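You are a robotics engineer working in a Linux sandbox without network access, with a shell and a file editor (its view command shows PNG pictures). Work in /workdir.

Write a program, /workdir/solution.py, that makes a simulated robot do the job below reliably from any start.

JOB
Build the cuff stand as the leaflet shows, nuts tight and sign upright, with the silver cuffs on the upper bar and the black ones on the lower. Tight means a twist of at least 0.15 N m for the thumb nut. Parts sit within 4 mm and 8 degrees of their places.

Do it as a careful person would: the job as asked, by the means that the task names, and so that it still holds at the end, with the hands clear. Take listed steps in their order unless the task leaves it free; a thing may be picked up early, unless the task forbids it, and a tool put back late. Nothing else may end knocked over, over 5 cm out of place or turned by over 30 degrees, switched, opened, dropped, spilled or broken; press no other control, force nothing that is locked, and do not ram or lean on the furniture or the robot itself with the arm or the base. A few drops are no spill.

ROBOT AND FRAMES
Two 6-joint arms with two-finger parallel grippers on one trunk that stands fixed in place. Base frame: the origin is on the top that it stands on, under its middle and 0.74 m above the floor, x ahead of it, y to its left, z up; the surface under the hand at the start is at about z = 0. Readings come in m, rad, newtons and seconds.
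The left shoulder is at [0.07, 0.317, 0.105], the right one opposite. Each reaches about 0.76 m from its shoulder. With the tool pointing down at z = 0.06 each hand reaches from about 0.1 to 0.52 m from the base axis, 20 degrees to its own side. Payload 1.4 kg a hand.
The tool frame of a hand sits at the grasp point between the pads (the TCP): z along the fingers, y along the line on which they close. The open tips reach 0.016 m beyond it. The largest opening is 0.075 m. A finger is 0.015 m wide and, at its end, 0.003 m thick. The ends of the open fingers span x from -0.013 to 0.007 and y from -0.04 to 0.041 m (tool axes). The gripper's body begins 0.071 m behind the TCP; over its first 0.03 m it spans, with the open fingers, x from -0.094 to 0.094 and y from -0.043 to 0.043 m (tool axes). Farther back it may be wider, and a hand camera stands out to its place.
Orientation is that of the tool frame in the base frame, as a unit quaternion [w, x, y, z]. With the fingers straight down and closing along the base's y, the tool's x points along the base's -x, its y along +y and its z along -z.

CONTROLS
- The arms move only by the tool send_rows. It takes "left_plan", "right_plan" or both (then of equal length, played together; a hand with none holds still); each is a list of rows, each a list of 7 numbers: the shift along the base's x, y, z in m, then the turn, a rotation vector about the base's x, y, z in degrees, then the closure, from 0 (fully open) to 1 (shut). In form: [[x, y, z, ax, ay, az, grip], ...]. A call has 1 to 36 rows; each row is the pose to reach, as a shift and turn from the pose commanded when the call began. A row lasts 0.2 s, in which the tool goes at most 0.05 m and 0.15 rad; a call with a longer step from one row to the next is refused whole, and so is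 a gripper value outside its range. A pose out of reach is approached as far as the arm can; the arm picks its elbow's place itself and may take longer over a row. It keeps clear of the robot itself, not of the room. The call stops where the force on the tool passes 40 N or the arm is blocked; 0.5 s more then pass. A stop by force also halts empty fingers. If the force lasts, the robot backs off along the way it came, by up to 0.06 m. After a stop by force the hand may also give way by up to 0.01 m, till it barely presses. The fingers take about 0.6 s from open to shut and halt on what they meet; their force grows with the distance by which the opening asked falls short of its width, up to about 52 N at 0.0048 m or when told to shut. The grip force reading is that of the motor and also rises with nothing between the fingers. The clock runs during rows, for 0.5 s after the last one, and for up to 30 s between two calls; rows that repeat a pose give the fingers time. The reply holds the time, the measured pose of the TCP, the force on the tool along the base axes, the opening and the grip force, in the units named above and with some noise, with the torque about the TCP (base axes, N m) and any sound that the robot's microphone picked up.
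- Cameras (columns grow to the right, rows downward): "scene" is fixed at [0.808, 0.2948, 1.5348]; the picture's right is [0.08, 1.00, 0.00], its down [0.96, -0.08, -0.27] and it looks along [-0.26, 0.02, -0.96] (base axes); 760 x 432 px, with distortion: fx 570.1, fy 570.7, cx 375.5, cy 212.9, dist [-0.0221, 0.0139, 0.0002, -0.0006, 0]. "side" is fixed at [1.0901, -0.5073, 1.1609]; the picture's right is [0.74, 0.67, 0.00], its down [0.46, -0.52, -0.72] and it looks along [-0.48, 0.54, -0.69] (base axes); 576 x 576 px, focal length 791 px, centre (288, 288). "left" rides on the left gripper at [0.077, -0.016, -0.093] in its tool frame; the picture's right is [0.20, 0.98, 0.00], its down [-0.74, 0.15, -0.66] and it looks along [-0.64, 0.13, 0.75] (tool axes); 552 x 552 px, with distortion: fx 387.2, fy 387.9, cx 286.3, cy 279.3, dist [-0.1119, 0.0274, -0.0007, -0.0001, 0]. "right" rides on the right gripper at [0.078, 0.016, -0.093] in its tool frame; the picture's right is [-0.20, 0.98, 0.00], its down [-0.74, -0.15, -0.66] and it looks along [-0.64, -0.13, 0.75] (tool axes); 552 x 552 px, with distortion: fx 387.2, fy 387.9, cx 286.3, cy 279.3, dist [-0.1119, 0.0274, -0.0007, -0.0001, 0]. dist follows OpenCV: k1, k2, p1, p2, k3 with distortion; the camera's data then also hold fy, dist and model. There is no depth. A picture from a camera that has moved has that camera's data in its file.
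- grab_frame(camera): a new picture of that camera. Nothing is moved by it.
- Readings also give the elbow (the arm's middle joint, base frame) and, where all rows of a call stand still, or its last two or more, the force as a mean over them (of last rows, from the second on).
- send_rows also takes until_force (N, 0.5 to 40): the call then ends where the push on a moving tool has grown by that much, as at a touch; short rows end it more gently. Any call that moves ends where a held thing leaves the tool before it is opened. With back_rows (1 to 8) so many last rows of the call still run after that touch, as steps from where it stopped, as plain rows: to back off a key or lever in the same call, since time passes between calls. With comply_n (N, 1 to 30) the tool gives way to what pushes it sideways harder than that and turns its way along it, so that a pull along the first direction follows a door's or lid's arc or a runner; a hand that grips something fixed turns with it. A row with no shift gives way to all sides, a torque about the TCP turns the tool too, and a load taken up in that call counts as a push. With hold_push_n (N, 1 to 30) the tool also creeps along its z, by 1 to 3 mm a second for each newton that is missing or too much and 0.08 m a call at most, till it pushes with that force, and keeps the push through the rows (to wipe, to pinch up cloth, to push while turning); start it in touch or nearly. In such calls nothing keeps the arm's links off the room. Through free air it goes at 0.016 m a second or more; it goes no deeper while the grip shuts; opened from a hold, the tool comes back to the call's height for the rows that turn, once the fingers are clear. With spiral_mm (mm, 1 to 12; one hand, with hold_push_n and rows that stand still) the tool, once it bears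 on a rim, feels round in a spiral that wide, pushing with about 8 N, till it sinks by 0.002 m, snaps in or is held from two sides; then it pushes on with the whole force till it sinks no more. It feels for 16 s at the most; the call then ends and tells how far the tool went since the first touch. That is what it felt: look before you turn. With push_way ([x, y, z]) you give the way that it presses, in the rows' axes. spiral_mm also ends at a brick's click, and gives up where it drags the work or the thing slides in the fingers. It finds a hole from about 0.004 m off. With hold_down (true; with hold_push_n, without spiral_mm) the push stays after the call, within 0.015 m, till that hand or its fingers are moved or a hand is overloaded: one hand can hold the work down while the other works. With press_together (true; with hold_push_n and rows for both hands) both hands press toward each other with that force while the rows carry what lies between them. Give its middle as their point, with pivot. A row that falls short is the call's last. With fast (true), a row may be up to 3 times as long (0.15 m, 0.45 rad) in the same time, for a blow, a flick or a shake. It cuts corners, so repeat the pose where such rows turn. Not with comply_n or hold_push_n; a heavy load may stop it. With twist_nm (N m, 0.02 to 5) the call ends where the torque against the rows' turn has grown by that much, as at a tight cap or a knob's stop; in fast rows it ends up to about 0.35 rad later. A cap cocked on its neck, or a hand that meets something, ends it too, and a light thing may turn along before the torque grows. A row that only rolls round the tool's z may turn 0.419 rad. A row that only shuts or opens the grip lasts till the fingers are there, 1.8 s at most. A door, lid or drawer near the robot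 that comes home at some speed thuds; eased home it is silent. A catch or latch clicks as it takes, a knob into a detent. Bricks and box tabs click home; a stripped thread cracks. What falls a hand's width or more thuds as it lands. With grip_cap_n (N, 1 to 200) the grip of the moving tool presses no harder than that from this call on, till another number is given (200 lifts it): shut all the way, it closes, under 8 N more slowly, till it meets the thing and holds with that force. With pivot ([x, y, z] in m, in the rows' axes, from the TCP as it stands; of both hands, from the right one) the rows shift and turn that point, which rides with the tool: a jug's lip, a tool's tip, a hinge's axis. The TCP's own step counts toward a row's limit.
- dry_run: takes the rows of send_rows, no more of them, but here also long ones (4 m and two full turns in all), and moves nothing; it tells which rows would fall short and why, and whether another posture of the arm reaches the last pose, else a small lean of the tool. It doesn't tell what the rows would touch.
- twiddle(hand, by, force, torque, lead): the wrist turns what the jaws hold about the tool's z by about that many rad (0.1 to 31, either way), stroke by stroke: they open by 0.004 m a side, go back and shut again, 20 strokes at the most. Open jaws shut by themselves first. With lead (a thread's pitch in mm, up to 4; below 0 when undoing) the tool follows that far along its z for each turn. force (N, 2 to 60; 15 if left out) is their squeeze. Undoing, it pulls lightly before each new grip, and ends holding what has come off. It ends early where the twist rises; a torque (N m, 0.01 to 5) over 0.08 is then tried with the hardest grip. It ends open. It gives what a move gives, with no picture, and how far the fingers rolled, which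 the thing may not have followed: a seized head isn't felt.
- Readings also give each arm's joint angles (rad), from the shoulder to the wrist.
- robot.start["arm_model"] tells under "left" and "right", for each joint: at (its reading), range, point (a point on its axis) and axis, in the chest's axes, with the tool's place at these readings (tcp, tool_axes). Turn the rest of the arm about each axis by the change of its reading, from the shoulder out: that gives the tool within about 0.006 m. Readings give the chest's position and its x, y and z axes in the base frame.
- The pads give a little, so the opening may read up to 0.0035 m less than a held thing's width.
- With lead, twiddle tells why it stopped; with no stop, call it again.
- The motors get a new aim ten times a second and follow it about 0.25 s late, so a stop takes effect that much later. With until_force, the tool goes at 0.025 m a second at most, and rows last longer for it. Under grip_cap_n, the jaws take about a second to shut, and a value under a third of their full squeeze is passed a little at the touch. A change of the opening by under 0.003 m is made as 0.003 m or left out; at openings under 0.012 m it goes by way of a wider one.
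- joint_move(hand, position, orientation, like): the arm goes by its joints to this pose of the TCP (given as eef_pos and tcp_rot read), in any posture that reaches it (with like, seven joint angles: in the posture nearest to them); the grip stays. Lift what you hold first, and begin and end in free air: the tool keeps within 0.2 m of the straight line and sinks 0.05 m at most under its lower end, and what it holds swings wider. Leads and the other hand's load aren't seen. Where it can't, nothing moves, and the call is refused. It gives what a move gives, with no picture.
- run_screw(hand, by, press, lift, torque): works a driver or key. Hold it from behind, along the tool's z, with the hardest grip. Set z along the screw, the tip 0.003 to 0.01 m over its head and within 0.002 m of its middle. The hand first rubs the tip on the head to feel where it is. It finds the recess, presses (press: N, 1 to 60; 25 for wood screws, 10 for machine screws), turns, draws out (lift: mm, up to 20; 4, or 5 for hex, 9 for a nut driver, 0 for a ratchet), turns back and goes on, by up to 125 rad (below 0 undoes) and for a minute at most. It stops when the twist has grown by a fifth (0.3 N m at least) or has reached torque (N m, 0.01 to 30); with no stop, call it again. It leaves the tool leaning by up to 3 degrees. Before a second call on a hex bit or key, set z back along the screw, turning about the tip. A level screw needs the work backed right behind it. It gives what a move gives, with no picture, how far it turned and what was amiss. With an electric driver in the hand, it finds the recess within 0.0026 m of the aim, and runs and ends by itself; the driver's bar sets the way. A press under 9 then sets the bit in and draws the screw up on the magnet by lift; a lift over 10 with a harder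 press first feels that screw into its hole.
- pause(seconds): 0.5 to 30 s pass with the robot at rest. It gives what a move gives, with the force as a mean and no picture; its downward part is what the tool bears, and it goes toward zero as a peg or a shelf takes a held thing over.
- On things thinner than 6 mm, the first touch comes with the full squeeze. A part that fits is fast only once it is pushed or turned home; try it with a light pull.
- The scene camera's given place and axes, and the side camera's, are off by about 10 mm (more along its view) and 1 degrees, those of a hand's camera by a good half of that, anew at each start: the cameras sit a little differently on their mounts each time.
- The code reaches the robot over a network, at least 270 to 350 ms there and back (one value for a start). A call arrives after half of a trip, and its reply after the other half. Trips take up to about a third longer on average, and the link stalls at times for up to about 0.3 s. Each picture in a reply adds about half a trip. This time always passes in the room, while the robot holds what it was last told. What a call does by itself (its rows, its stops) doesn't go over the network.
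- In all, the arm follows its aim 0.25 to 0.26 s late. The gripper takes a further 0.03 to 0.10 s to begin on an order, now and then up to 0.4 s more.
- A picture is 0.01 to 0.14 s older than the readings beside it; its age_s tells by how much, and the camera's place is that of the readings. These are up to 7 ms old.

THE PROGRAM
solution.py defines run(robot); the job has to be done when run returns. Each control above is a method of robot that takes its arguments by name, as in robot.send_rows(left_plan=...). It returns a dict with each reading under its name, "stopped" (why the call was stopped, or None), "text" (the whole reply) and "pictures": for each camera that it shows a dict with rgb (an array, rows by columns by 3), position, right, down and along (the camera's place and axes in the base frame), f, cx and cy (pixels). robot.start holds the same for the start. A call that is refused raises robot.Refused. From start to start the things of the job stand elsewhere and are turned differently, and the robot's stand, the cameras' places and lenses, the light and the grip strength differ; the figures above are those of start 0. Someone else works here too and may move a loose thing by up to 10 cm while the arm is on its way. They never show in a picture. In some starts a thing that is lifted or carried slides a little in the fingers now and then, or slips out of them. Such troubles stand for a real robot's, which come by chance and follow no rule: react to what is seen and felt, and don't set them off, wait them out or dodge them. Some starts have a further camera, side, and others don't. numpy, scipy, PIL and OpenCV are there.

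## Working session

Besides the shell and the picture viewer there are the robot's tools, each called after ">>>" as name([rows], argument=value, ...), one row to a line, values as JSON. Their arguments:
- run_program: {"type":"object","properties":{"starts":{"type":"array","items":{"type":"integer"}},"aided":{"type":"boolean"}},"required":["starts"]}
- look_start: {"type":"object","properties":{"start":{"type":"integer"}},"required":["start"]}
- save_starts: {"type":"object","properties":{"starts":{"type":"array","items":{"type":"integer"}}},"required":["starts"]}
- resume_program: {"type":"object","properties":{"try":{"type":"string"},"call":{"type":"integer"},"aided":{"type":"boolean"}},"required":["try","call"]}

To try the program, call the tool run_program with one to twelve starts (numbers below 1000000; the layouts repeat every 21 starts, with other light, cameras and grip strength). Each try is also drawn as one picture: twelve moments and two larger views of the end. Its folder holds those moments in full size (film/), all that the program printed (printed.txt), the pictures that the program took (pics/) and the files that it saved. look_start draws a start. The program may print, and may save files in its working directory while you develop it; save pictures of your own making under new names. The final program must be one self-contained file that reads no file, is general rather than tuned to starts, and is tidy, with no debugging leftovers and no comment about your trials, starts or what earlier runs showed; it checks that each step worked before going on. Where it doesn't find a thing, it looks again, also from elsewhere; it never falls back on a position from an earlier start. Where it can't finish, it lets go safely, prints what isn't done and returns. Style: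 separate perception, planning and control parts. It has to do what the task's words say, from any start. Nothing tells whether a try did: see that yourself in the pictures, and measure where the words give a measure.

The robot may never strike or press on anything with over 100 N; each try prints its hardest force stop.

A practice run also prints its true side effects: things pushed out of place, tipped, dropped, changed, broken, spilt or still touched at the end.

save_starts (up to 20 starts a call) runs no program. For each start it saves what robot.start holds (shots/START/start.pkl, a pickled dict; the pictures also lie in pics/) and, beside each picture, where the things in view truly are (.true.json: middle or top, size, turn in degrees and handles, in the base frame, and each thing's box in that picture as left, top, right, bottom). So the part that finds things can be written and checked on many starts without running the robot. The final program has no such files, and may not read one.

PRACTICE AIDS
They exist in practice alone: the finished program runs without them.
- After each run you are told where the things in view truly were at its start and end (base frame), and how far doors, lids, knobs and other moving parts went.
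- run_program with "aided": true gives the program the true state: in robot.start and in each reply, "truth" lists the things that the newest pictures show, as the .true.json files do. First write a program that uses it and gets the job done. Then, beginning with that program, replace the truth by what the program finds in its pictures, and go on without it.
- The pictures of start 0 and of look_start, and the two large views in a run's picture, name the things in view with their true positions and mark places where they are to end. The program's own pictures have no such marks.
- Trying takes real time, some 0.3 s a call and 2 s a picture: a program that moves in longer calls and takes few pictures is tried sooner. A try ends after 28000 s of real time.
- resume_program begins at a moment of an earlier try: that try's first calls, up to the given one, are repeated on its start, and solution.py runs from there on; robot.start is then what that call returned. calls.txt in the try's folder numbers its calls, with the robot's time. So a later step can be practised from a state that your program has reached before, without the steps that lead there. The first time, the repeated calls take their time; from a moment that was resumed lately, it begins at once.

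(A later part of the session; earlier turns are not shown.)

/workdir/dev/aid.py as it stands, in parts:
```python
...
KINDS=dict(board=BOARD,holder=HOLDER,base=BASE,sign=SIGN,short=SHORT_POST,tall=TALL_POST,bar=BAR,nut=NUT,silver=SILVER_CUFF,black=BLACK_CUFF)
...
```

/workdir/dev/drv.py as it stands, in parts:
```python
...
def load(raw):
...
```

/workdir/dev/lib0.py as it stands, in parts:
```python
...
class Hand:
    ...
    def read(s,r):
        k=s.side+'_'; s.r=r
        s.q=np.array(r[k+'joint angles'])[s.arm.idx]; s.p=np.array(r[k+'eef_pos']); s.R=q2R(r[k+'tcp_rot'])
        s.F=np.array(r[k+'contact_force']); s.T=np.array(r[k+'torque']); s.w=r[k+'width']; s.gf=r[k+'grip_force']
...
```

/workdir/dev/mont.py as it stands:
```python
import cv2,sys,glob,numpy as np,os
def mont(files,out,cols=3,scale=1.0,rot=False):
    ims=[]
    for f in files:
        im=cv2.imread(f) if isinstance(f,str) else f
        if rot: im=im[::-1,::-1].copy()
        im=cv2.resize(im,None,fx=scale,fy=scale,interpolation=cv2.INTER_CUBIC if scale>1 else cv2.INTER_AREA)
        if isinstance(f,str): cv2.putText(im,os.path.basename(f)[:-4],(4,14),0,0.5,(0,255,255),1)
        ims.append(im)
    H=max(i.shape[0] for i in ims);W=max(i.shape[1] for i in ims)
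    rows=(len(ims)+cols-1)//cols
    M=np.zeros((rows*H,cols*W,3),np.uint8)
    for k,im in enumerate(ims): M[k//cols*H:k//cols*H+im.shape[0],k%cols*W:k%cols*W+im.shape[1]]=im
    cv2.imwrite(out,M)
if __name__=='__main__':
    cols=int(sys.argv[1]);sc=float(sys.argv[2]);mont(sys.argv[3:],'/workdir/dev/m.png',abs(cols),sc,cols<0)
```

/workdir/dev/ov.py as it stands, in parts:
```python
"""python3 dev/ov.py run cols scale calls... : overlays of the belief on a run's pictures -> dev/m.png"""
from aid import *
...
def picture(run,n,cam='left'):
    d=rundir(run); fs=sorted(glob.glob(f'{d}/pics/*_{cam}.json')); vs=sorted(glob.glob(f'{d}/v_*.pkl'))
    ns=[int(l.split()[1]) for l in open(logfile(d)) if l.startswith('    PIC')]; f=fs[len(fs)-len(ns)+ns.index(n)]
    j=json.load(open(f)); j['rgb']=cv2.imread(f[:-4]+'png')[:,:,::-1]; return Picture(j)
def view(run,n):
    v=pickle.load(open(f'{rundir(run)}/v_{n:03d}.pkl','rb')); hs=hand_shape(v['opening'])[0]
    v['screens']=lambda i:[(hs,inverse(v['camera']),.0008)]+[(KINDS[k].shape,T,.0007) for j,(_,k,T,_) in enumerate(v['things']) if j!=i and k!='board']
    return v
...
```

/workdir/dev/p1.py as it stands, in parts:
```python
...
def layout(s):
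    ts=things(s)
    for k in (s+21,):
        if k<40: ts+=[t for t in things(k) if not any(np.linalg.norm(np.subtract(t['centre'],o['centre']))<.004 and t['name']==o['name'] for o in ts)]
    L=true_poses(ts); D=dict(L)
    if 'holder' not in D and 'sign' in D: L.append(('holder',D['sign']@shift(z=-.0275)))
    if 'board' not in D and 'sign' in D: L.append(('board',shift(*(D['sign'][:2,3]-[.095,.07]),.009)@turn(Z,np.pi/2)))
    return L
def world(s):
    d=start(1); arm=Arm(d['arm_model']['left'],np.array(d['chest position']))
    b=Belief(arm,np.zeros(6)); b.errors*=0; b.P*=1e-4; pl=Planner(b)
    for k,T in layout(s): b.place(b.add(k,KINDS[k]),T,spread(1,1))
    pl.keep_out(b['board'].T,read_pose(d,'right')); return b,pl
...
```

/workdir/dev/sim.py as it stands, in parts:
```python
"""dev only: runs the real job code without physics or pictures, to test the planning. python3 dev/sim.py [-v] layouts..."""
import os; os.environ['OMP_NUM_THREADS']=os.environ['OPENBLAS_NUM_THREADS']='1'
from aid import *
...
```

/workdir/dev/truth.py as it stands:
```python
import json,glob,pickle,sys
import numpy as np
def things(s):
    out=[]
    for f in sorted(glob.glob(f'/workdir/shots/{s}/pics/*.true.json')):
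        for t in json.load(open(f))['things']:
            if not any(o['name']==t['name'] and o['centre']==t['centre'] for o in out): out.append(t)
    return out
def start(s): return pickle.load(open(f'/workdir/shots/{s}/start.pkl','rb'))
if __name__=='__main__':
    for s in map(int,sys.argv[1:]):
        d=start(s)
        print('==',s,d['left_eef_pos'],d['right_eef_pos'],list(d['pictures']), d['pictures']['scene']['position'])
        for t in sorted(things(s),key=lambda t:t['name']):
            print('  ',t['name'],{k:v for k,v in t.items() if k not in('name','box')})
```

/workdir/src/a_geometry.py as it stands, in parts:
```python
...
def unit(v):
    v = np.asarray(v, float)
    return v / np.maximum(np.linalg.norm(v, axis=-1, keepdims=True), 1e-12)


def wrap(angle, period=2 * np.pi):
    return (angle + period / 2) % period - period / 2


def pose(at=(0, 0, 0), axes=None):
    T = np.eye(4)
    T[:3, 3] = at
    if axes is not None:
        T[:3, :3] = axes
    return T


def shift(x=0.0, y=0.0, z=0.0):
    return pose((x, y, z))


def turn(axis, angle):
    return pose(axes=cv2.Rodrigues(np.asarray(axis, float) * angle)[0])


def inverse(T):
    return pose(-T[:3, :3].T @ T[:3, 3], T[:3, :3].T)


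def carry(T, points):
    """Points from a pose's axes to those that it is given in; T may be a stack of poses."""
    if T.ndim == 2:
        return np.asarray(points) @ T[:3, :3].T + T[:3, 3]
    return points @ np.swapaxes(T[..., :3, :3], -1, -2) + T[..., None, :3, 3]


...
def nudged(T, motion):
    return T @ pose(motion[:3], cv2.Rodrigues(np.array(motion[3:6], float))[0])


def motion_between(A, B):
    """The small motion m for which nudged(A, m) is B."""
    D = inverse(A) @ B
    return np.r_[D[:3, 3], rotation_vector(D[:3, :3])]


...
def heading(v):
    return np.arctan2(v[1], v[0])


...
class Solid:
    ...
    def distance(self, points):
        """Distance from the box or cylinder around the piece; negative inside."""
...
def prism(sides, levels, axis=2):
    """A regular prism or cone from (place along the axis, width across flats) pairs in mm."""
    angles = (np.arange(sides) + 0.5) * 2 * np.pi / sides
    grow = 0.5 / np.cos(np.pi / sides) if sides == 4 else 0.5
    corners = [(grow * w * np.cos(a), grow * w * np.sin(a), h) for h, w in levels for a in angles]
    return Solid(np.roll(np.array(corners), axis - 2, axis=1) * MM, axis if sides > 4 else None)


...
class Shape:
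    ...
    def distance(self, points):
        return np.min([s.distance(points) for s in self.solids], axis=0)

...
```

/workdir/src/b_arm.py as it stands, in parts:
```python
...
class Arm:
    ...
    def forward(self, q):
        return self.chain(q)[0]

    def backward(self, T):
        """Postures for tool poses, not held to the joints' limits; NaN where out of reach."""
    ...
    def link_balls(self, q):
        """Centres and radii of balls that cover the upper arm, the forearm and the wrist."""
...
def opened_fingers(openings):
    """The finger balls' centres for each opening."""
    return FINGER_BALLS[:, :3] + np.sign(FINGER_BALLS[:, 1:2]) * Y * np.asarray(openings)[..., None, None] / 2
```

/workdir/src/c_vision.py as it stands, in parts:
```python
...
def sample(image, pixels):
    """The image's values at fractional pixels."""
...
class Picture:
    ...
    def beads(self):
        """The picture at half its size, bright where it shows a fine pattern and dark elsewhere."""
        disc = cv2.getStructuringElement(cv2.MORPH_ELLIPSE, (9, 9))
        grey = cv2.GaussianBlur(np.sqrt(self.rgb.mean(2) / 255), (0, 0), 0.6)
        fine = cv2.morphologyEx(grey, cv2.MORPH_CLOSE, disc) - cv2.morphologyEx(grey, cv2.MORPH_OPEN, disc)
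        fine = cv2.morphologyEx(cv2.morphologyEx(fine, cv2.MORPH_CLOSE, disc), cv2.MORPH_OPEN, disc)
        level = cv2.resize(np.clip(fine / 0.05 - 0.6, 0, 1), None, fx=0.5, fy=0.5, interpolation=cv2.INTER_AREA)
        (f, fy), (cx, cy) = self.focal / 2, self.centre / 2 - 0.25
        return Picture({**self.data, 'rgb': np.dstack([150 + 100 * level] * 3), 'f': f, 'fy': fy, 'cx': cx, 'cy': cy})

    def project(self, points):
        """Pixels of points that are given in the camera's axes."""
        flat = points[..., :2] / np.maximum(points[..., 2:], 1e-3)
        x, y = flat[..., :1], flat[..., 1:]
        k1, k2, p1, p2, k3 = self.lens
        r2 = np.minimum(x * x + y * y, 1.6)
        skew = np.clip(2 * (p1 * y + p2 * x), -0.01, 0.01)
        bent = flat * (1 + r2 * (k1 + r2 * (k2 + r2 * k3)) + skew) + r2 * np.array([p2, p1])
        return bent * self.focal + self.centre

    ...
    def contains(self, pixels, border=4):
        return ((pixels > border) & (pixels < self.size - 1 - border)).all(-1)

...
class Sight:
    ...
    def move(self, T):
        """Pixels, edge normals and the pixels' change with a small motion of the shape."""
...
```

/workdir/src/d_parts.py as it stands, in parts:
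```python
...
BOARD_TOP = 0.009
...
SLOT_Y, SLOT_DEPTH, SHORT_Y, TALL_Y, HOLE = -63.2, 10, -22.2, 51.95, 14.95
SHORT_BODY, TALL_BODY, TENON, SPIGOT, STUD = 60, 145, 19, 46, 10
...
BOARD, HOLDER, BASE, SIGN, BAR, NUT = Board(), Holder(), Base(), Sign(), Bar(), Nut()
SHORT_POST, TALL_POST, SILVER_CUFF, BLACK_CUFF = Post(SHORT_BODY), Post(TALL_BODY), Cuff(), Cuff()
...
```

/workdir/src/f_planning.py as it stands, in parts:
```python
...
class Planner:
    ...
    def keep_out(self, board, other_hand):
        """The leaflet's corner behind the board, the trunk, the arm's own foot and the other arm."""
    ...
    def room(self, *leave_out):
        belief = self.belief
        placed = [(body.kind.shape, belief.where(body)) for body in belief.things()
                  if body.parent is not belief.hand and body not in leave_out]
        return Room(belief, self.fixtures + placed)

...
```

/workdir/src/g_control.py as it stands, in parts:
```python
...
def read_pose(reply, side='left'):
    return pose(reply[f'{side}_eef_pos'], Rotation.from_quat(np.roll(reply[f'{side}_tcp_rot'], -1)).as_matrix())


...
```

```bash
cd /workdir && cat > dev/t12.py <<'E'
from p1 import *
S=prism(12,[(0,144),(135,144)]); r=np.r_[PALM_BALLS[:,3],FINGER_BALLS[:,3]]
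for s in range(21):
    L=dict(layout(s)); W=L['base']
    if s==0: b,pl=world(0); arm=b.arm
    v=W[:3,3]-arm.foot; o=''
    for side in (0,np.pi):
        o+=' |'
        for tilt in (38,28,18,8,0):
            G=shift(y=(SHORT_Y+TALL_Y)/2*MM)@turn(Z,side)@turn(Y,(180-tilt)*DEG)@shift(x=-.007,z=-.0155)
            T=np.array([W@G,shift(z=.025)@W@G]); q=arm.backward(T); P=np.concatenate([carry(T,PALM_BALLS[:,:3]),carry(T,opened_fingers(.07))],1)
            o+=' %3.0f/%-3.0f'%(arm.room(q).min()/DEG,(S.distance(P-arm.foot)-r).min()*1000)
    if np.linalg.norm(v[:2])<.26: print('%2d r %.3f rel %4.0f'%(s,np.linalg.norm(v[:2]),wrap(heading(W[:3,1])-heading(v))/DEG),o)
E
python3 dev/t12.py
```

```text
 0 r 0.187 rel   98  |  -2/-29  10/-20  17/-7   25/10   24/28  | -60/86  -59/66  -59/48  -58/29  -57/14 
 2 r 0.229 rel    8  |  17/113  22/113  24/114  24/116  24/118 |  -1/114   9/113  18/113  22/113  24/113
 3 r 0.240 rel  168  |  21/92   24/93   25/96   25/99   24/102 |  -7/95    3/92   13/92   21/92   23/92 
 4 r 0.253 rel  138  |  17/96   23/106  29/110  29/116  24/124 | -33/113 -26/98  -19/85  -13/75   -7/68 
 5 r 0.183 rel  -95  | -62/86  -62/67  -62/48  -62/26  -62/11  |  -3/-36   9/-26  17/-13  24/5    23/24 
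 6 r 0.242 rel -180  |   6/99   16/99   21/99   23/99   23/99  |   6/99   17/99   21/99   23/99   23/99 
 7 r 0.215 rel  -11  |  -4/99    6/97   15/97   21/97   23/97  |  18/97   23/98   24/100  24/102  24/105
 8 r 0.211 rel  -86  | -57/108 -56/88  -54/69  -53/53  -51/39  |   5/3    13/12   22/24   30/40   24/57 
 9 r 0.243 rel  166  |  22/94   25/96   26/99   25/102  24/106 |  -9/97    1/94   11/93   20/93   23/93 
10 r 0.192 rel  169  |  13/46   18/46   21/48   22/51   21/54  | -10/48    2/46   13/46   18/46   20/46 
12 r 0.237 rel  172  |  15/92   21/92   23/93   24/95   23/97  |  -3/93    7/92   17/92   21/92   23/92 
15 r 0.258 rel  157  |  26/105  28/109  29/115  26/121  24/127 | -16/111  -7/104   1/99   10/96   16/95 
16 r 0.213 rel   78  |   6/-2   14/7    22/19   30/36   24/53  | -52/105 -50/85  -47/66  -44/49  -41/38 
17 r 0.248 rel  177  |  10/104  19/104  22/104  23/105  24/106 |   3/104  14/104  20/104  23/104  23/104
18 r 0.238 rel  168  |  21/90   24/91   25/93   25/97   24/100 |  -7/93    3/90   12/89   21/89   23/89 
19 r 0.240 rel  168  |  21/92   24/93   25/96   25/99   24/102 |  -7/95    3/92   13/92   21/92   23/92 
20 r 0.251 rel -101  | -57/143 -56/123 -55/104 -53/88  -52/75  |   9/26   18/36   28/50   31/67   23/84 
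```

```bash
cd /workdir
cat > dev/t13.py <<'E'
from p1 import *
from mont import mont
def rect(pic,T,z,res=.002):
    xs=np.arange(0.06,.70,res); ys=np.arange(-.16,.94,res); g=np.stack(np.broadcast_arrays(xs[:,None],ys[None],z),-1)
    return sample(pic.rgb,pic.project(carry(inverse(T),g)))
ims=[]
for s in map(int,sys.argv[2:]):
    d=start(s)
    if sys.argv[1] not in d['pictures']: continue
    pic=Picture(d['pictures'][sys.argv[1]]); im=np.uint8(rect(pic,pic.given_pose,.02))[:,:,::-1].copy(); cv2.putText(im,str(s),(4,14),0,.5,(0,255,255),1); ims.append(im)
mont(ims,'dev/m.png',3)
E
python3 dev/t13.py scene 0 1 2 4 5 7 9 11 14 23 28 36; for s in $(seq 0 39); do ls shots/$s/pics | grep -c "side.png" | tr '\n' ' '; done
```

```text
1 1 1 1 1 1 1 1 1 1 1 1 1 1 1 1 1 1 1 1 1 1 1 1 1 1 1 1 1 1 1 1 1 1 1 1 1 1 1 1 
```

View /workdir/dev/m.png

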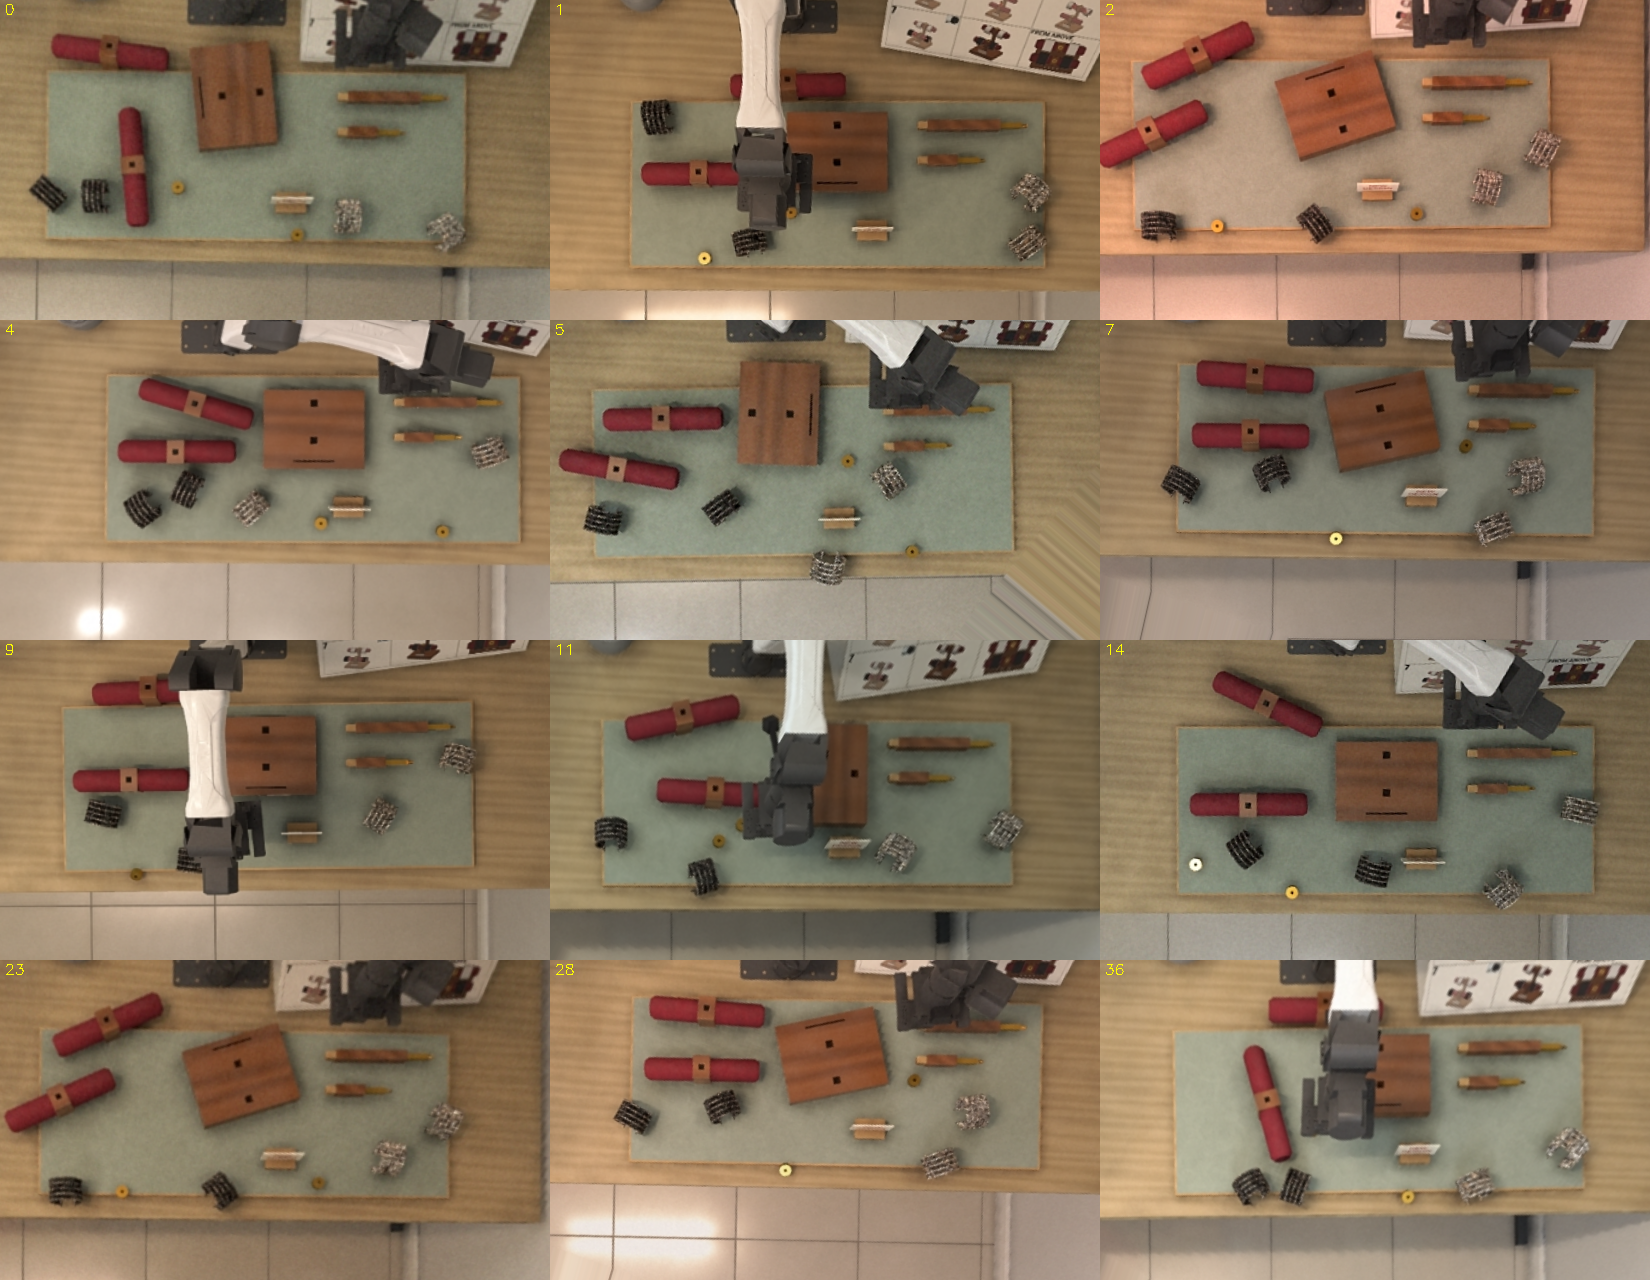

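```bash
cd /workdir && cat > dev/t14.py <<'E'
from p1 import *
from scipy.optimize import least_squares
def true_cam(s,cam='scene'):
    pic=Picture(start(s)['pictures'][cam]); ts=json.load(open(f'/workdir/shots/{s}/pics/000_{cam}.true.json'))['things']
    ts=[t for t in ts if t['name'] in('thumb nut','silver cuff','black polish cuff','cream sign','velvet bar','stand base','boxed cuff') and 'box' in t]
    P=np.array([t['centre'] for t in ts]); U=np.array([[(t['box'][0]+t['box'][2])/2,(t['box'][1]+t['box'][3])/2] for t in ts])
    f=lambda m:np.r_[(pic.project(carry(inverse(nudged(pic.given_pose,m)),P))-U).ravel(),m/np.array([.01,.01,.015,.017,.017,.017])]
    m=least_squares(f,np.zeros(6),loss='cauchy',x_scale=.01,f_scale=1.5).x; return pic,nudged(pic.given_pose,m),m
def grid(xs,ys,zs): return np.array(list(itertools.product(xs,ys,zs)))*MM
if __name__=='__main__':
  R={}; M=[]
  for s in range(40):
    pic,C,m=true_cam(s); M.append(m*K); L=layout(s%21); D=dict(L)
    F=np.log(cv2.GaussianBlur(pic.rgb,(0,0),1.)+8); F=np.dstack([F.mean(2),F[...,0]-F[...,1],F[...,1]-F[...,2]])
    g=np.log(pic.rgb.mean(2)+8); tex=np.sqrt(cv2.GaussianBlur((g-cv2.GaussianBlur(g,(0,0),1.3))**2,(0,0),2)); F=np.dstack([F,tex])
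    at=lambda T,p:sample(F,pic.project(carry(inverse(C)@T,p)))
    ref=np.median(at(D['board'],grid(range(-400,400,20),range(-150,150,20),[0])),0); R.setdefault('REF',[]).append(ref.copy()); ref[3]=0
    def add(n,T,p): R.setdefault(n,[]).append(np.median(at(T,p),0)-ref)
    add('table',D['board'],grid([-450,450],range(-150,150,20),[-9]))
    for k,T in L:
        if k=='base': add('base',T,grid(range(-80,81,20),range(-50,70,20),[0]))
        if k=='bar': add('velvet',T,grid([-90,-70,-50,-30,30,50,70,90],[-10,0,10],[15])); add('block',T,grid([-10,10],[-14,14],[23]))
        if k in('short','tall'):
            b=KINDS[k].body; add('post',T,grid([0],[-6],range(10,b-5,8))); add('spigot',T,grid([0],[0],range(b+8,b+38,5))); add('tenon',T,grid([0],[0],[-12,-8]))
        if k=='nut': add('nut',T,grid([-5,5],[-5,5],[6]))
        if k in('silver','black'): add(k,T,grid([-12,-6,0,6,12],[-16,-8,0,8,16],[15]))
        if k=='holder': add(k,T,grid([-20,0,20],[-14,14],[14]))
  print('cam err sd',np.std(M,0),np.abs(M).max(0))
  for n,v in R.items(): print('%-7s'%n,*['%s'%np.percentile(v,p,axis=0) for p in(5,25,50,75,95)])
E
python3 dev/t14.py
```

```text
cam err sd [ 3.11  3.07 11.51  0.58  0.44  0.51] [ 8.27 10.46 29.7   1.4   1.06  1.1 ]
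REF     [ 4.53 -0.04  0.11  0.01] [ 4.61 -0.01  0.13  0.02] [4.72 0.02 0.16 0.02] [4.84 0.04 0.18 0.02] [4.92 0.07 0.2  0.03]
table   [-0.06  0.16  0.15  0.01] [0.08 0.17 0.15 0.01] [0.11 0.17 0.15 0.01] [0.16 0.18 0.16 0.02] [0.22 0.18 0.16 0.02]
base    [-0.47  0.35  0.13  0.01] [-0.38  0.38  0.17  0.02] [-0.33  0.4   0.19  0.02] [-0.27  0.41  0.2   0.02] [-0.2   0.43  0.23  0.04]
post    [-0.57  0.35  0.15  0.03] [-0.5   0.4   0.2   0.04] [-0.44  0.41  0.22  0.05] [-0.39  0.43  0.25  0.06] [-0.32  0.46  0.31  0.08]
spigot  [-0.63  0.2   0.41  0.05] [-0.47  0.23  0.53  0.06] [-0.39  0.24  0.58  0.07] [-0.3   0.25  0.62  0.08] [-0.19  0.26  0.68  0.12]
tenon   [-0.19  0.2   0.17  0.07] [-0.05  0.23  0.22  0.08] [0.02 0.24 0.23 0.1 ] [0.06 0.24 0.24 0.12] [0.13 0.25 0.25 0.17]
velvet  [-0.6   0.8  -0.24  0.02] [-0.54  0.91 -0.23  0.02] [-0.47  0.92 -0.22  0.03] [-0.4   0.92 -0.21  0.03] [-0.32  0.93 -0.17  0.05]
block   [-0.37  0.3   0.07  0.07] [-0.24  0.37  0.13  0.08] [-0.17  0.39  0.16  0.09] [-0.05  0.41  0.18  0.11] [0.08 0.44 0.22 0.13]
black   [-0.91  0.08 -0.04  0.24] [-0.83  0.09 -0.03  0.29] [-0.75  0.1  -0.02  0.33] [-0.69  0.11 -0.01  0.41] [-0.56  0.13 -0.    0.52]
silver  [-0.25  0.08 -0.03  0.14] [-0.18  0.09 -0.02  0.18] [-0.13  0.1  -0.01  0.23] [-0.07  0.11 -0.01  0.26] [0.01 0.11 0.01 0.32]
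nut     [-0.56  0.03 -0.08  0.05] [-0.31  0.2   0.52  0.12] [-0.09  0.24  0.57  0.16] [0.14 0.26 0.62 0.21] [0.59 0.27 0.66 0.33]
holder  [-0.32  0.17  0.1   0.07] [-0.1   0.2   0.14  0.09] [-0.02  0.22  0.17  0.1 ] [0.05 0.24 0.21 0.11] [0.17 0.26 0.23 0.14]
```

```bash
cd /workdir && python3 - <<'E'
s=open('src/c_vision.py').read()
old=s[s.index("        level = cv2.resize(np.clip(fine"):s.index("    def project(self")]
new='''        return self.shrunk(0.5, np.dstack([150 + 100 * np.clip(fine / 0.05 - 0.6, 0, 1)] * 3))

    def shrunk(self, scale, rgb):
        """A smaller picture of the same camera, made from an image of this one's size."""
        (f, fy), (cx, cy) = self.focal * scale, (self.centre + 0.5) * scale - 0.5
        rgb = cv2.resize(rgb, None, fx=scale, fy=scale, interpolation=cv2.INTER_AREA)
        return Picture({**self.data, 'rgb': rgb, 'f': f, 'fy': fy, 'cx': cx, 'cy': cy})

'''
open('src/c_vision.py','w').write(s.replace(old,new))
E
cat > src/e3_finding.py <<'E'
from e2_eyes import *  # dev


# ----------------------------------------------------------------------------------------------
# Perception: finding things anywhere on the table by their colours, in a picture from above
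# ----------------------------------------------------------------------------------------------

# Brightness, redness and yellowness against the board's (logarithms), and how much each varies.
MATERIALS = {
    'board': ((-0.1, 0.0, 0.0), (0.3, 0.045, 0.05)),
    'pale wood': ((0.05, 0.19, 0.16), (0.25, 0.05, 0.06)),
    'dark wood': ((-0.35, 0.4, 0.2), (0.3, 0.07, 0.08)),
    'velvet': ((-0.47, 0.88, -0.2), (0.4, 0.2, 0.13)),
    'brass': ((-0.15, 0.23, 0.54), (0.45, 0.06, 0.14)),
    'glare': ((0.6, 0.08, 0.1), (0.15, 0.07, 0.2)),
    'black': ((-0.8, 0.1, -0.02), (0.25, 0.05, 0.06)),
    'silver': ((-0.1, 0.1, -0.01), (0.25, 0.04, 0.06)),
}
SHEEN = {'brass': ('brass', 'glare')}
Look = namedtuple('Look', 'height period patches')


def post_look(body):
    half = body / 2
    return Look(0.018, 360, [('dark wood', 1, (-half, half), (-9, 9)),
                             ('brass', 0.5, (half + 2, half + SPIGOT + 4), (-4, 4))])


# How each kind looks from above as it lies: patches of (material, weight, x range, y range in mm).
LOOKS = {
    BASE: Look(0.026, 360, [('dark wood', 1, (-99, 99), (-77, 77)), ('hole', 0.1, (-6, 6), (SHORT_Y - 6, SHORT_Y + 6)),
                            ('hole', 0.1, (-6, 6), (TALL_Y - 6, TALL_Y + 6))]),
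    BAR: Look(0.03, 180, [('velvet', 1, (-112, -19), (-22, 22)), ('velvet', 1, (19, 112), (-22, 22)),
                          ('dark wood', 0.3, (-15, 15), (-22, 22))]),
    TALL_POST: post_look(TALL_BODY),
    SHORT_POST: post_look(SHORT_BODY),
    BLACK_CUFF: Look(0.04, 180, [('black', 1, (-22, 22), (-31, 31))]),
    SILVER_CUFF: Look(0.04, 180, [('silver', 1, (-22, 22), (-31, 31))]),
    HOLDER: Look(0.014, 180, [('pale wood', 1, (-29, 29), (-19, 19))]),
    NUT: Look(0.012, 1, [('brass', 1, (-10, 10), (-10, 10))]),
}
Find = namedtuple('Find', 'score T')


class Overview:
    """A picture, laid out as a map of the table that tells of each spot what it seems made of."""
    CELL, CORNER, CELLS = 0.0025, np.array([0.0, -0.3]), (310, 530)

    def __init__(self, picture, camera):
        self.camera = camera
        self.picture = picture.shrunk(min(1.0, camera[2, 3] / picture.focal[0] / 0.002), picture.rgb)
        red, green, blue = np.moveaxis(np.log(cv2.GaussianBlur(self.picture.rgb, (0, 0), 1.0) + 8), 2, 0)
        self.tones = np.dstack([(red + green + blue) / 3, red - green, green - blue])
        self.open = np.ones(red.shape, np.float32)
        self.shares = {}

    def pixels(self, points):
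        return self.picture.project(carry(inverse(self.camera), points))

    def plan(self, image, z):
        """An image of the picture's size as a map of the level z, with zeros out of view."""
        spots = self.CORNER + self.CELL * np.moveaxis(np.indices(self.CELLS), 0, 2)
        pixels = self.pixels(np.dstack([spots, np.full(self.CELLS, z)]))
        return np.float32(sample(image, pixels) * self.picture.contains(pixels, 0))

    def stencil(self, xs, ys, yaw, radius, grow=0):
        """How much of each cell about the origin a turned rectangle (mm) covers."""
        cell = self.CELL / MM
        u, v = np.indices((2 * int(radius / cell) + 1,) * 2) - int(radius / cell)
        x, y = cell * (u * np.cos(yaw) + v * np.sin(yaw)), cell * (v * np.cos(yaw) - u * np.sin(yaw))
        inside = np.min([x - xs[0], xs[1] - x, y - ys[0], ys[1] - y], axis=0) + grow
        return np.float32(np.clip(inside / cell + 0.5, 0, 1))

    def peak(self, scores, yaws):
        k, i, j = np.unravel_index(scores.argmax(), scores.shape)
        return Find(scores[k, i, j], shift(*self.CORNER + self.CELL * np.array([i, j])) @ turn(Z, yaws[k]))

    def find_board(self):
        """The rectangle that is greenest against its surroundings."""
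        seen, redness = self.plan(self.open, BOARD_TOP), self.plan(self.tones[..., 1], BOARD_TOP)
        least = np.percentile(redness[seen > 0.5], 8)
        green = np.float32(np.clip(1 - (redness - least) / 0.07, -1, 1) * seen)
        yaws, scores = np.arange(75, 105.1, 0.75) * DEG, []
        for yaw in yaws:
            inner, outer = (self.stencil((-414, 414), (-164, 164), yaw, 490, grow) for grow in (0, 25))
            rim = outer - inner
            scores.append(cv2.filter2D(green, -1, inner / inner.sum() - rim / rim.sum(), borderType=cv2.BORDER_CONSTANT))
        best = self.peak(np.array(scores) / 2, yaws)
        return best._replace(T=shift(z=BOARD_TOP) @ best.T)

    def hide(self, outlines, margin=0.0):
        """Leaves out of account what lies within each set of points."""
        for points in outlines:
            ahead = carry(inverse(self.camera), points)
            if (ahead[:, 2] > 0.02).all():
                hull = cv2.convexHull(np.int32(np.round(self.picture.project(ahead))))
                cv2.fillConvexPoly(self.open, hull, 0)
                cv2.polylines(self.open, [hull], True, 0, 1 + round(2 * margin * self.picture.focal[0] / ahead[:, 2].mean()))

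    def sort_colours(self, board):
        """Tells the materials apart by their colours against the board's; False if too little of it shows."""
        spots = self.pixels(carry(board, np.mgrid[-0.4:0.4:0.01, -0.15:0.15:0.01, :1].reshape(3, -1).T))
        spots = spots[self.picture.contains(spots) & (sample(self.open, spots) > 0.5)]
        if len(spots) < 60:
            return False
        tones = sample(self.tones, spots)
        tones = self.tones - np.median(tones[tones[:, 1] < np.percentile(tones[:, 1], 15) + 0.05], axis=0)
        grey = np.log(self.picture.rgb.mean(2) + 8)
        grain = np.sqrt(cv2.GaussianBlur((grey - cv2.GaussianBlur(grey, (0, 0), 1.3)) ** 2, (0, 0), 1.5))
        likely = {name: (1 + (((tones - mean) / deviation) ** 2).sum(2) / 6) ** -4.5
                  for name, (mean, deviation) in MATERIALS.items()}
        total = sum(likely.values()) + 0.01
        self.shares = {name: np.float32(sum(likely[n] for n in SHEEN.get(name, [name])) / total) for name in likely}
        for name in ('black', 'silver'):
            self.shares[name] *= np.clip(grain / 0.06 - 0.7, 0, 1)
        self.shares['hole'] = np.float32(np.clip(-0.6 - tones[..., 0], 0, 0.5) * 2)
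        return True

    def scores(self, kind, yaws):
        """For each turn and spot, how well the kind's patches are filled, less what spills round them."""
        look = LOOKS[kind]
        radius = max(np.hypot(np.abs(xs).max(), np.abs(ys).max()) for _, _, xs, ys in look.patches) + 14
        weight = sum(patch[1] for patch in look.patches)
        scores = np.zeros((len(yaws), *self.CELLS), np.float32)
        for material in sorted({patch[0] for patch in look.patches}):
            plan = self.plan(self.shares[material] * self.open, BOARD_TOP + look.height)
            patches = [patch[1:] for patch in look.patches if patch[0] == material]
            for k, yaw in enumerate(yaws):
                inner, near, far = ([self.stencil(xs, ys, yaw, radius, grow) for _, xs, ys in patches] for grow in (0, 3, 12))
                rim = np.max(far, axis=0) - np.max(near, axis=0)
                kernel = sum(share * (area / area.sum() - rim / rim.sum()) for (share, _, _), area in zip(patches, inner))
                scores[k] += cv2.filter2D(plan, -1, kernel / weight, borderType=cv2.BORDER_CONSTANT)
        return scores

    def find(self, kind, board, count=4):
        """The likeliest poses of such a thing lying on or beside the board."""
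        yaws = np.arange(0, LOOKS[kind].period, 5 if kind.shape.radius > 0.1 else 10) * DEG
        spots = self.CORNER + self.CELL * np.moveaxis(np.indices(self.CELLS), 0, 2)
        local = (spots - board[:2, 3]) @ board[:2, :2]
        scores, finds = self.scores(kind, yaws) * (np.abs(local) < [0.54, 0.3]).all(2), []
        for _ in range(count):
            score, T = self.peak(scores, yaws)
            finds.append(Find(score, shift(z=BOARD_TOP) @ T @ kind.rests[0]))
            local = (spots - T[:2, 3]) @ T[:2, :2]
            for _, _, xs, ys in LOOKS[kind].patches:
                scores[:, (np.abs(local / MM - np.mean([xs, ys], 1)) < np.ptp([xs, ys], axis=1) / 2 + 15).all(2)] = 0
        return finds
E
cat > dev/t15.py <<'E'
import os; os.environ['OMP_NUM_THREADS']=os.environ['OPENBLAS_NUM_THREADS']='1'
from t14 import *
HOLDER.rests=[pose()]
cam=sys.argv[1]
ORDER=[('base',1),('bar',2),('tall',1),('short',1),('black',2),('silver',2),('holder',1),('nut',2)]
for s in map(int,sys.argv[2:]):
    t0=time.time(); pic,C,m=true_cam(s,cam); L=layout(s%21); D=dict(L); d=start(s); b,pl=world(s%21)
    ov=Overview(pic,C); q=b.arm.backward(read_pose(d)); c,r=b.arm.link_balls(q); T=b.arm.forward(q)
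    c=np.vstack([c,carry(T,PALM_BALLS[:,:3]),carry(T,opened_fingers(.075))]); r=np.r_[r,PALM_BALLS[:,3],FINGER_BALLS[:,3]]
    cube=unit(np.array(list(itertools.product((-1,0,1),repeat=3))))
    ov.hide([x+k*cube for x,k in zip(c,r)],.01)
    f=ov.find_board(); e=motion_between(D['board'],f.T)*K; o='%2d board %.2f %.0f,%.0f'%(s,f.score,np.hypot(*e[:2]),e[5]); board=f.T
    pl.keep_out(board,read_pose(d,'right')); ov.hide([carry(T,x.corners) for sh,T in pl.fixtures for x in sh.solids]); ov.sort_colours(board)
    for k,n in ORDER:
        kind=KINDS[k]; fs=ov.find(kind,board,n+1); o+=' |'+k[:3]
        for f in fs[:n]:
            Ts=[T for kk,T in L if kk==k]
            if not Ts: o+=' %.2f?'%f.score; continue
            Tt=min(Ts,key=lambda T:np.linalg.norm(T[:2,3]-f.T[:2,3])); ax=2 if k in('tall','short') else 0
            dist=np.linalg.norm(Tt[:2,3]-f.T[:2,3])*1000; ang=wrap(heading(Tt[:3,ax])-heading(f.T[:3,ax]),LOOKS[kind].period*DEG)/DEG
            o+=' %.0f'%(f.score*100)+('' if dist<8 and abs(ang)<12 else '(%.0f,%.0f)'%(dist,ang))
            if dist<30: ov.hide([carry(f.T,x.corners) for x in kind.shape.solids],.003)
        o+=' /%.0f'%(fs[n].score*100)
    print(o,'%.0fs'%(time.time()-t0),flush=True)
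E
seq 0 39 | xargs -P2 -n20 python3 dev/t15.py scene | sort -n
```

```text
 0 board 0.68 1,-0 |bas 83 /19 |bar 88 82 /53 |tal 85 /52 |sho 84 /27 |bla 80 78 /22 |sil 72 63 /16 |hol 54(430,1) /54 |nut 84 82 /13 10s
 1 board 0.62 3,0 |bas 73 /21 |bar 57 40(135,0) /39 |tal 90 /55 |sho 88 /29 |bla 72 56 /23 |sil 64 54 /20 |hol 57(377,-90) /51 |nut 79 30(199,-0) /29 10s
 2 board 0.65 0,0 |bas 84 /17 |bar 88 85 /40 |tal 85 /53 |sho 84 /28 |bla 76 74 /24 |sil 65 58 /17 |hol 59(303,-90) /53 |nut 83 80 /15 10s
 3 board 0.56 3,0 |bas 67 /17 |bar 78 64 /47 |tal 82 /47 |sho 77 /26 |bla 20(203,16) 18(520,-81) /14 |sil 64 58 /16 |hol 69(355,0) /61 |nut 51 25(260,-0) /22 7s
 4 board 0.56 3,0 |bas 93 /17 |bar 90 88 /40 |tal 75 /54 |sho 88 /30 |bla 81 77 /16 |sil 73 67 /14 |hol 62(359,0) /61 |nut 86 83 /18 7s
 5 board 0.62 0,0 |bas 83 /18 |bar 89 83 /40 |tal 54(113,0) /28 |sho 87 /28 |bla 80 78 /29 |sil 57 56(10,-1) /25 |hol 67(133,0) /60 |nut 85 83 /45 8s
 6 board 0.64 1,0 |bas 90 /17 |bar 82 82 /40 |tal 86 /54 |sho 87 /28 |bla 71 66 /20 |sil 67 66 /12 |hol 56(228,0) /56 |nut 87 86 /17 7s
 7 board 0.56 0,0 |bas 85 /18 |bar 90 86 /40 |tal 84 /55 |sho 87 /29 |bla 79 70(6,13) /21 |sil 64(9,-1) 59 /20 |hol 53(454,-10) /53 |nut 79 78 /26 8s
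 8 board 0.61 0,0 |bas 87 /19 |bar 89 88 /40 |tal 89 /54 |sho 86 /29 |bla 79 79 /24 |sil 71 59 /22 |hol 66(317,0) /60 |nut 82 80 /23 10s
 9 board 0.59 3,0 |bas 76 /17 |bar 81 56 /40 |tal 88 /54 |sho 87 /30 |bla 80(9,5) 21(385,-67) /17 |sil 61 60 /23 |hol 69(278,0) /66 |nut 82 41(117,0) /38 8s
10 board 0.56 1,0 |bas 37(58,65) /14 |bar 89 83 /40 |tal 86 /45 |sho 84 /39 |bla 79 74 /10 |sil 67 66 /17 |hol 68(274,0) /64 |nut 82 76 /41 8s
11 board 0.64 0,0 |bas 33(33,159) /16 |bar 82 58 /40 |tal 82 /47 |sho 82 /44 |bla 80 71 /47 |sil 65 58 /26 |hol 59(341,-40) /56 |nut 82 14(227,-0) /13 8s
12 board 0.58 0,0 |bas 92 /17 |bar 91 91 /40 |tal 86 /53 |sho 86 /28 |bla 81 72 /26 |sil 67 62 /17 |hol 67(291,10) /60 |nut 81 81 /25 9s
13 board 0.59 1,-0 |bas 55(30,91) /19 |bar 87 74 /40 |tal 87 /47 |sho 88 /35 |bla 83 76 /25 |sil 62(10,-12) 54 /18 |hol 57(371,-9) /52 |nut 82 15(222,-0) /13 9s
14 board 0.62 4,0 |bas 94 /17 |bar 88 88 /40 |tal 89 /54 |sho 87 /34 |bla 80 77 /24 |sil 66(9,5) 55 /18 |hol 65(312,0) /65 |nut 86 80 /15 11s
15 board 0.63 3,0 |bas 44 /22 |bar 88 44 /39 |tal 85 /52 |sho 85 /27 |bla 82 78 /34 |sil 66 61 /23 |hol 56(319,-30) /54 |nut 79 11(78,-0) /9 11s
16 board 0.60 1,0 |bas 24(69,-43) /15 |bar 88 84 /40 |tal 88 /55 |sho 88 /37 |bla 71 70 /17 |sil 72 69 /19 |hol 68(319,20) /59 |nut 86 82 /20 10s
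17 board 0.58 2,-1 |bas 89 /17 |bar 90 86 /43 |tal 83 /48 |sho 79 /25 |bla 82 67 /26 |sil 59(9,-8) 57 /15 |hol 61(175,2) /61 |nut 84 83 /10 9s
18 board 0.57 0,0 |bas 49 /20 |bar 91 90 /40 |tal 91 /55 |sho 89 /30 |bla 68 17(556,54) /17 |sil 68 63 /22 |hol 64(264,0) /59 |nut 82 42(100,-0) /41 9s
19 board 0.59 0,0 |bas 45 /24 |bar 80 80 /40 |tal 88 /56 |sho 88 /29 |bla 77 74 /20 |sil 60 60 /21 |hol 56(161,0) /53 |nut 83 82 /13 8s
20 board 0.63 0,0 |bas 43(44,-175) /16 |bar 88 55 /40 |tal 87 /55 |sho 88 /41 |bla 76 20(21,-63) /13 |sil 67 64 /18 |hol 51(156,-10) /51 |nut 85 84 /15 10s
21 board 0.67 3,-0 |bas 85 /18 |bar 86 80(8,-1) /54 |tal 88 /55 |sho 88 /29 |bla 70 69(9,1) /22 |sil 71 59 /22 |hol 60(336,1) /59 |nut 86 86 /29 11s
22 board 0.64 0,0 |bas 49(52,-100) /15 |bar 82 41 /40 |tal 88 /48 |sho 89 /36 |bla 80 77 /21 |sil 63(11,-4) 54 /21 |hol 71(360,-90) /62 |nut 83 13(184,-0) /12 10s
23 board 0.64 3,0 |bas 86 /17 |bar 89 86 /40 |tal 85 /50 |sho 82 /26 |bla 79 77 /23 |sil 63(8,-51) 62(10,-84) /20 |hol 63(307,80) /53 |nut 81 81 /14 11s
24 board 0.59 0,0 |bas 59 /20 |bar 88 67 /46 |tal 90 /55 |sho 89 /29 |bla 77 72 /24 |sil 67 66 /23 |hol 57(133,0) /54 |nut 85 19(231,-0) /18 10s
25 board 0.53 3,0 |bas 88 /17 |bar 90 90 /40 |tal 54(110,0) /46 |sho 87 /69 |bla 76 75 /22 |sil 62 61 /13 |hol 63(348,0) /62 |nut 88 87 /57 10s
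26 board 0.63 3,0 |bas 85 /18 |bar 88 85(8,-1) /40 |tal 88 /55 |sho 87 /29 |bla 81 81 /26 |sil 59(10,-1) 55 /23 |hol 70(134,0) /58 |nut 86 85 /50 10s
27 board 0.64 1,0 |bas 91 /17 |bar 82 82 /40 |tal 86 /53 |sho 87 /28 |bla 72 71(10,-6) /28 |sil 67 64 /17 |hol 57(296,10) /57 |nut 89 89 /11 10s
28 board 0.56 0,0 |bas 89 /18 |bar 91 88 /40 |tal 55(113,0) /33 |sho 89 /41 |bla 78 78 /20 |sil 62 61 /18 |hol 56(283,-10) /52 |nut 77 66 /59 10s
29 board 0.60 0,0 |bas 87 /18 |bar 90 89 /40 |tal 87 /54 |sho 86 /28 |bla 83 82 /19 |sil 65 64 /12 |hol 66(318,0) /59 |nut 81 77 /35 10s
30 board 0.47 4,1 |bas 48(51,100) /19 |bar 85 70 /40 |tal 78 /36 |sho 54 /35 |bla 64(15,5) 59(19,3) /36 |sil 40(16,2) 31(32,-78) /20 |hol 63(300,0) /58 |nut 84 83(9,0) /28 10s
31 board 0.60 1,0 |bas 22(140,-15) /19 |bar 87 82 /43 |tal 85 /47 |sho 87 /46 |bla 69 67 /23 |sil 73 65 /26 |hol 56(702,0) /53 |nut 84 83 /15 10s
32 board 0.61 0,0 |bas 57(30,179) /20 |bar 84 51 /40 |tal 85 /48 |sho 86 /34 |bla 80 71 /37 |sil 63(10,-11) 58 /27 |hol 57(345,80) /53 |nut 82 10(227,-0) /8 8s
33 board 0.61 0,0 |bas 88 /17 |bar 86 84 /40 |tal 83 /51 |sho 81 /28 |bla 74 73 /30 |sil 63 63 /15 |hol 65(423,80) /59 |nut 87 81 /18 8s
34 board 0.59 1,-0 |bas 87 /17 |bar 46 39(136,0) /36 |tal 90 /56 |sho 89 /29 |bla 79 65(9,-74) /24 |sil 69 59 /13 |hol 57(407,1) /57 |nut 86 33(245,-0) /24 11s
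35 board 0.66 2,0 |bas 91 /17 |bar 90 84 /41 |tal 89 /55 |sho 89 /30 |bla 81 79 /20 |sil 62 56(10,-3) /18 |hol 56(312,0) /55 |nut 89 86 /26 10s
36 board 0.64 1,0 |bas 28(71,-120) /16 |bar 86 39(129,-1) /39 |tal 82 /43 |sho 84 /38 |bla 83 77 /35 |sil 68 58(13,-3) /34 |hol 57(319,-30) /52 |nut 78 15(78,-0) /14 9s
37 board 0.59 1,-1 |bas 60(29,-178) /18 |bar 75 60 /40 |tal 89 /57 |sho 89 /30 |bla 79 59(6,-85) /24 |sil 68 67 /21 |hol 62(140,0) /62 |nut 81 37(140,0) /25 9s
38 board 0.58 2,-1 |bas 88 /16 |bar 90 86 /44 |tal 81 /51 |sho 83 /28 |bla 82 64 /32 |sil 66 62(9,2) /14 |hol 60(243,2) /60 |nut 84 84 /12 8s
39 board 0.60 3,0 |bas 43 /18 |bar 83 70 /40 |tal 87 /52 |sho 85 /27 |bla 68(4,-16) 61 /20 |sil 68 63 /27 |hol 56(152,80) /50 |nut 83 80 /9 10s
```

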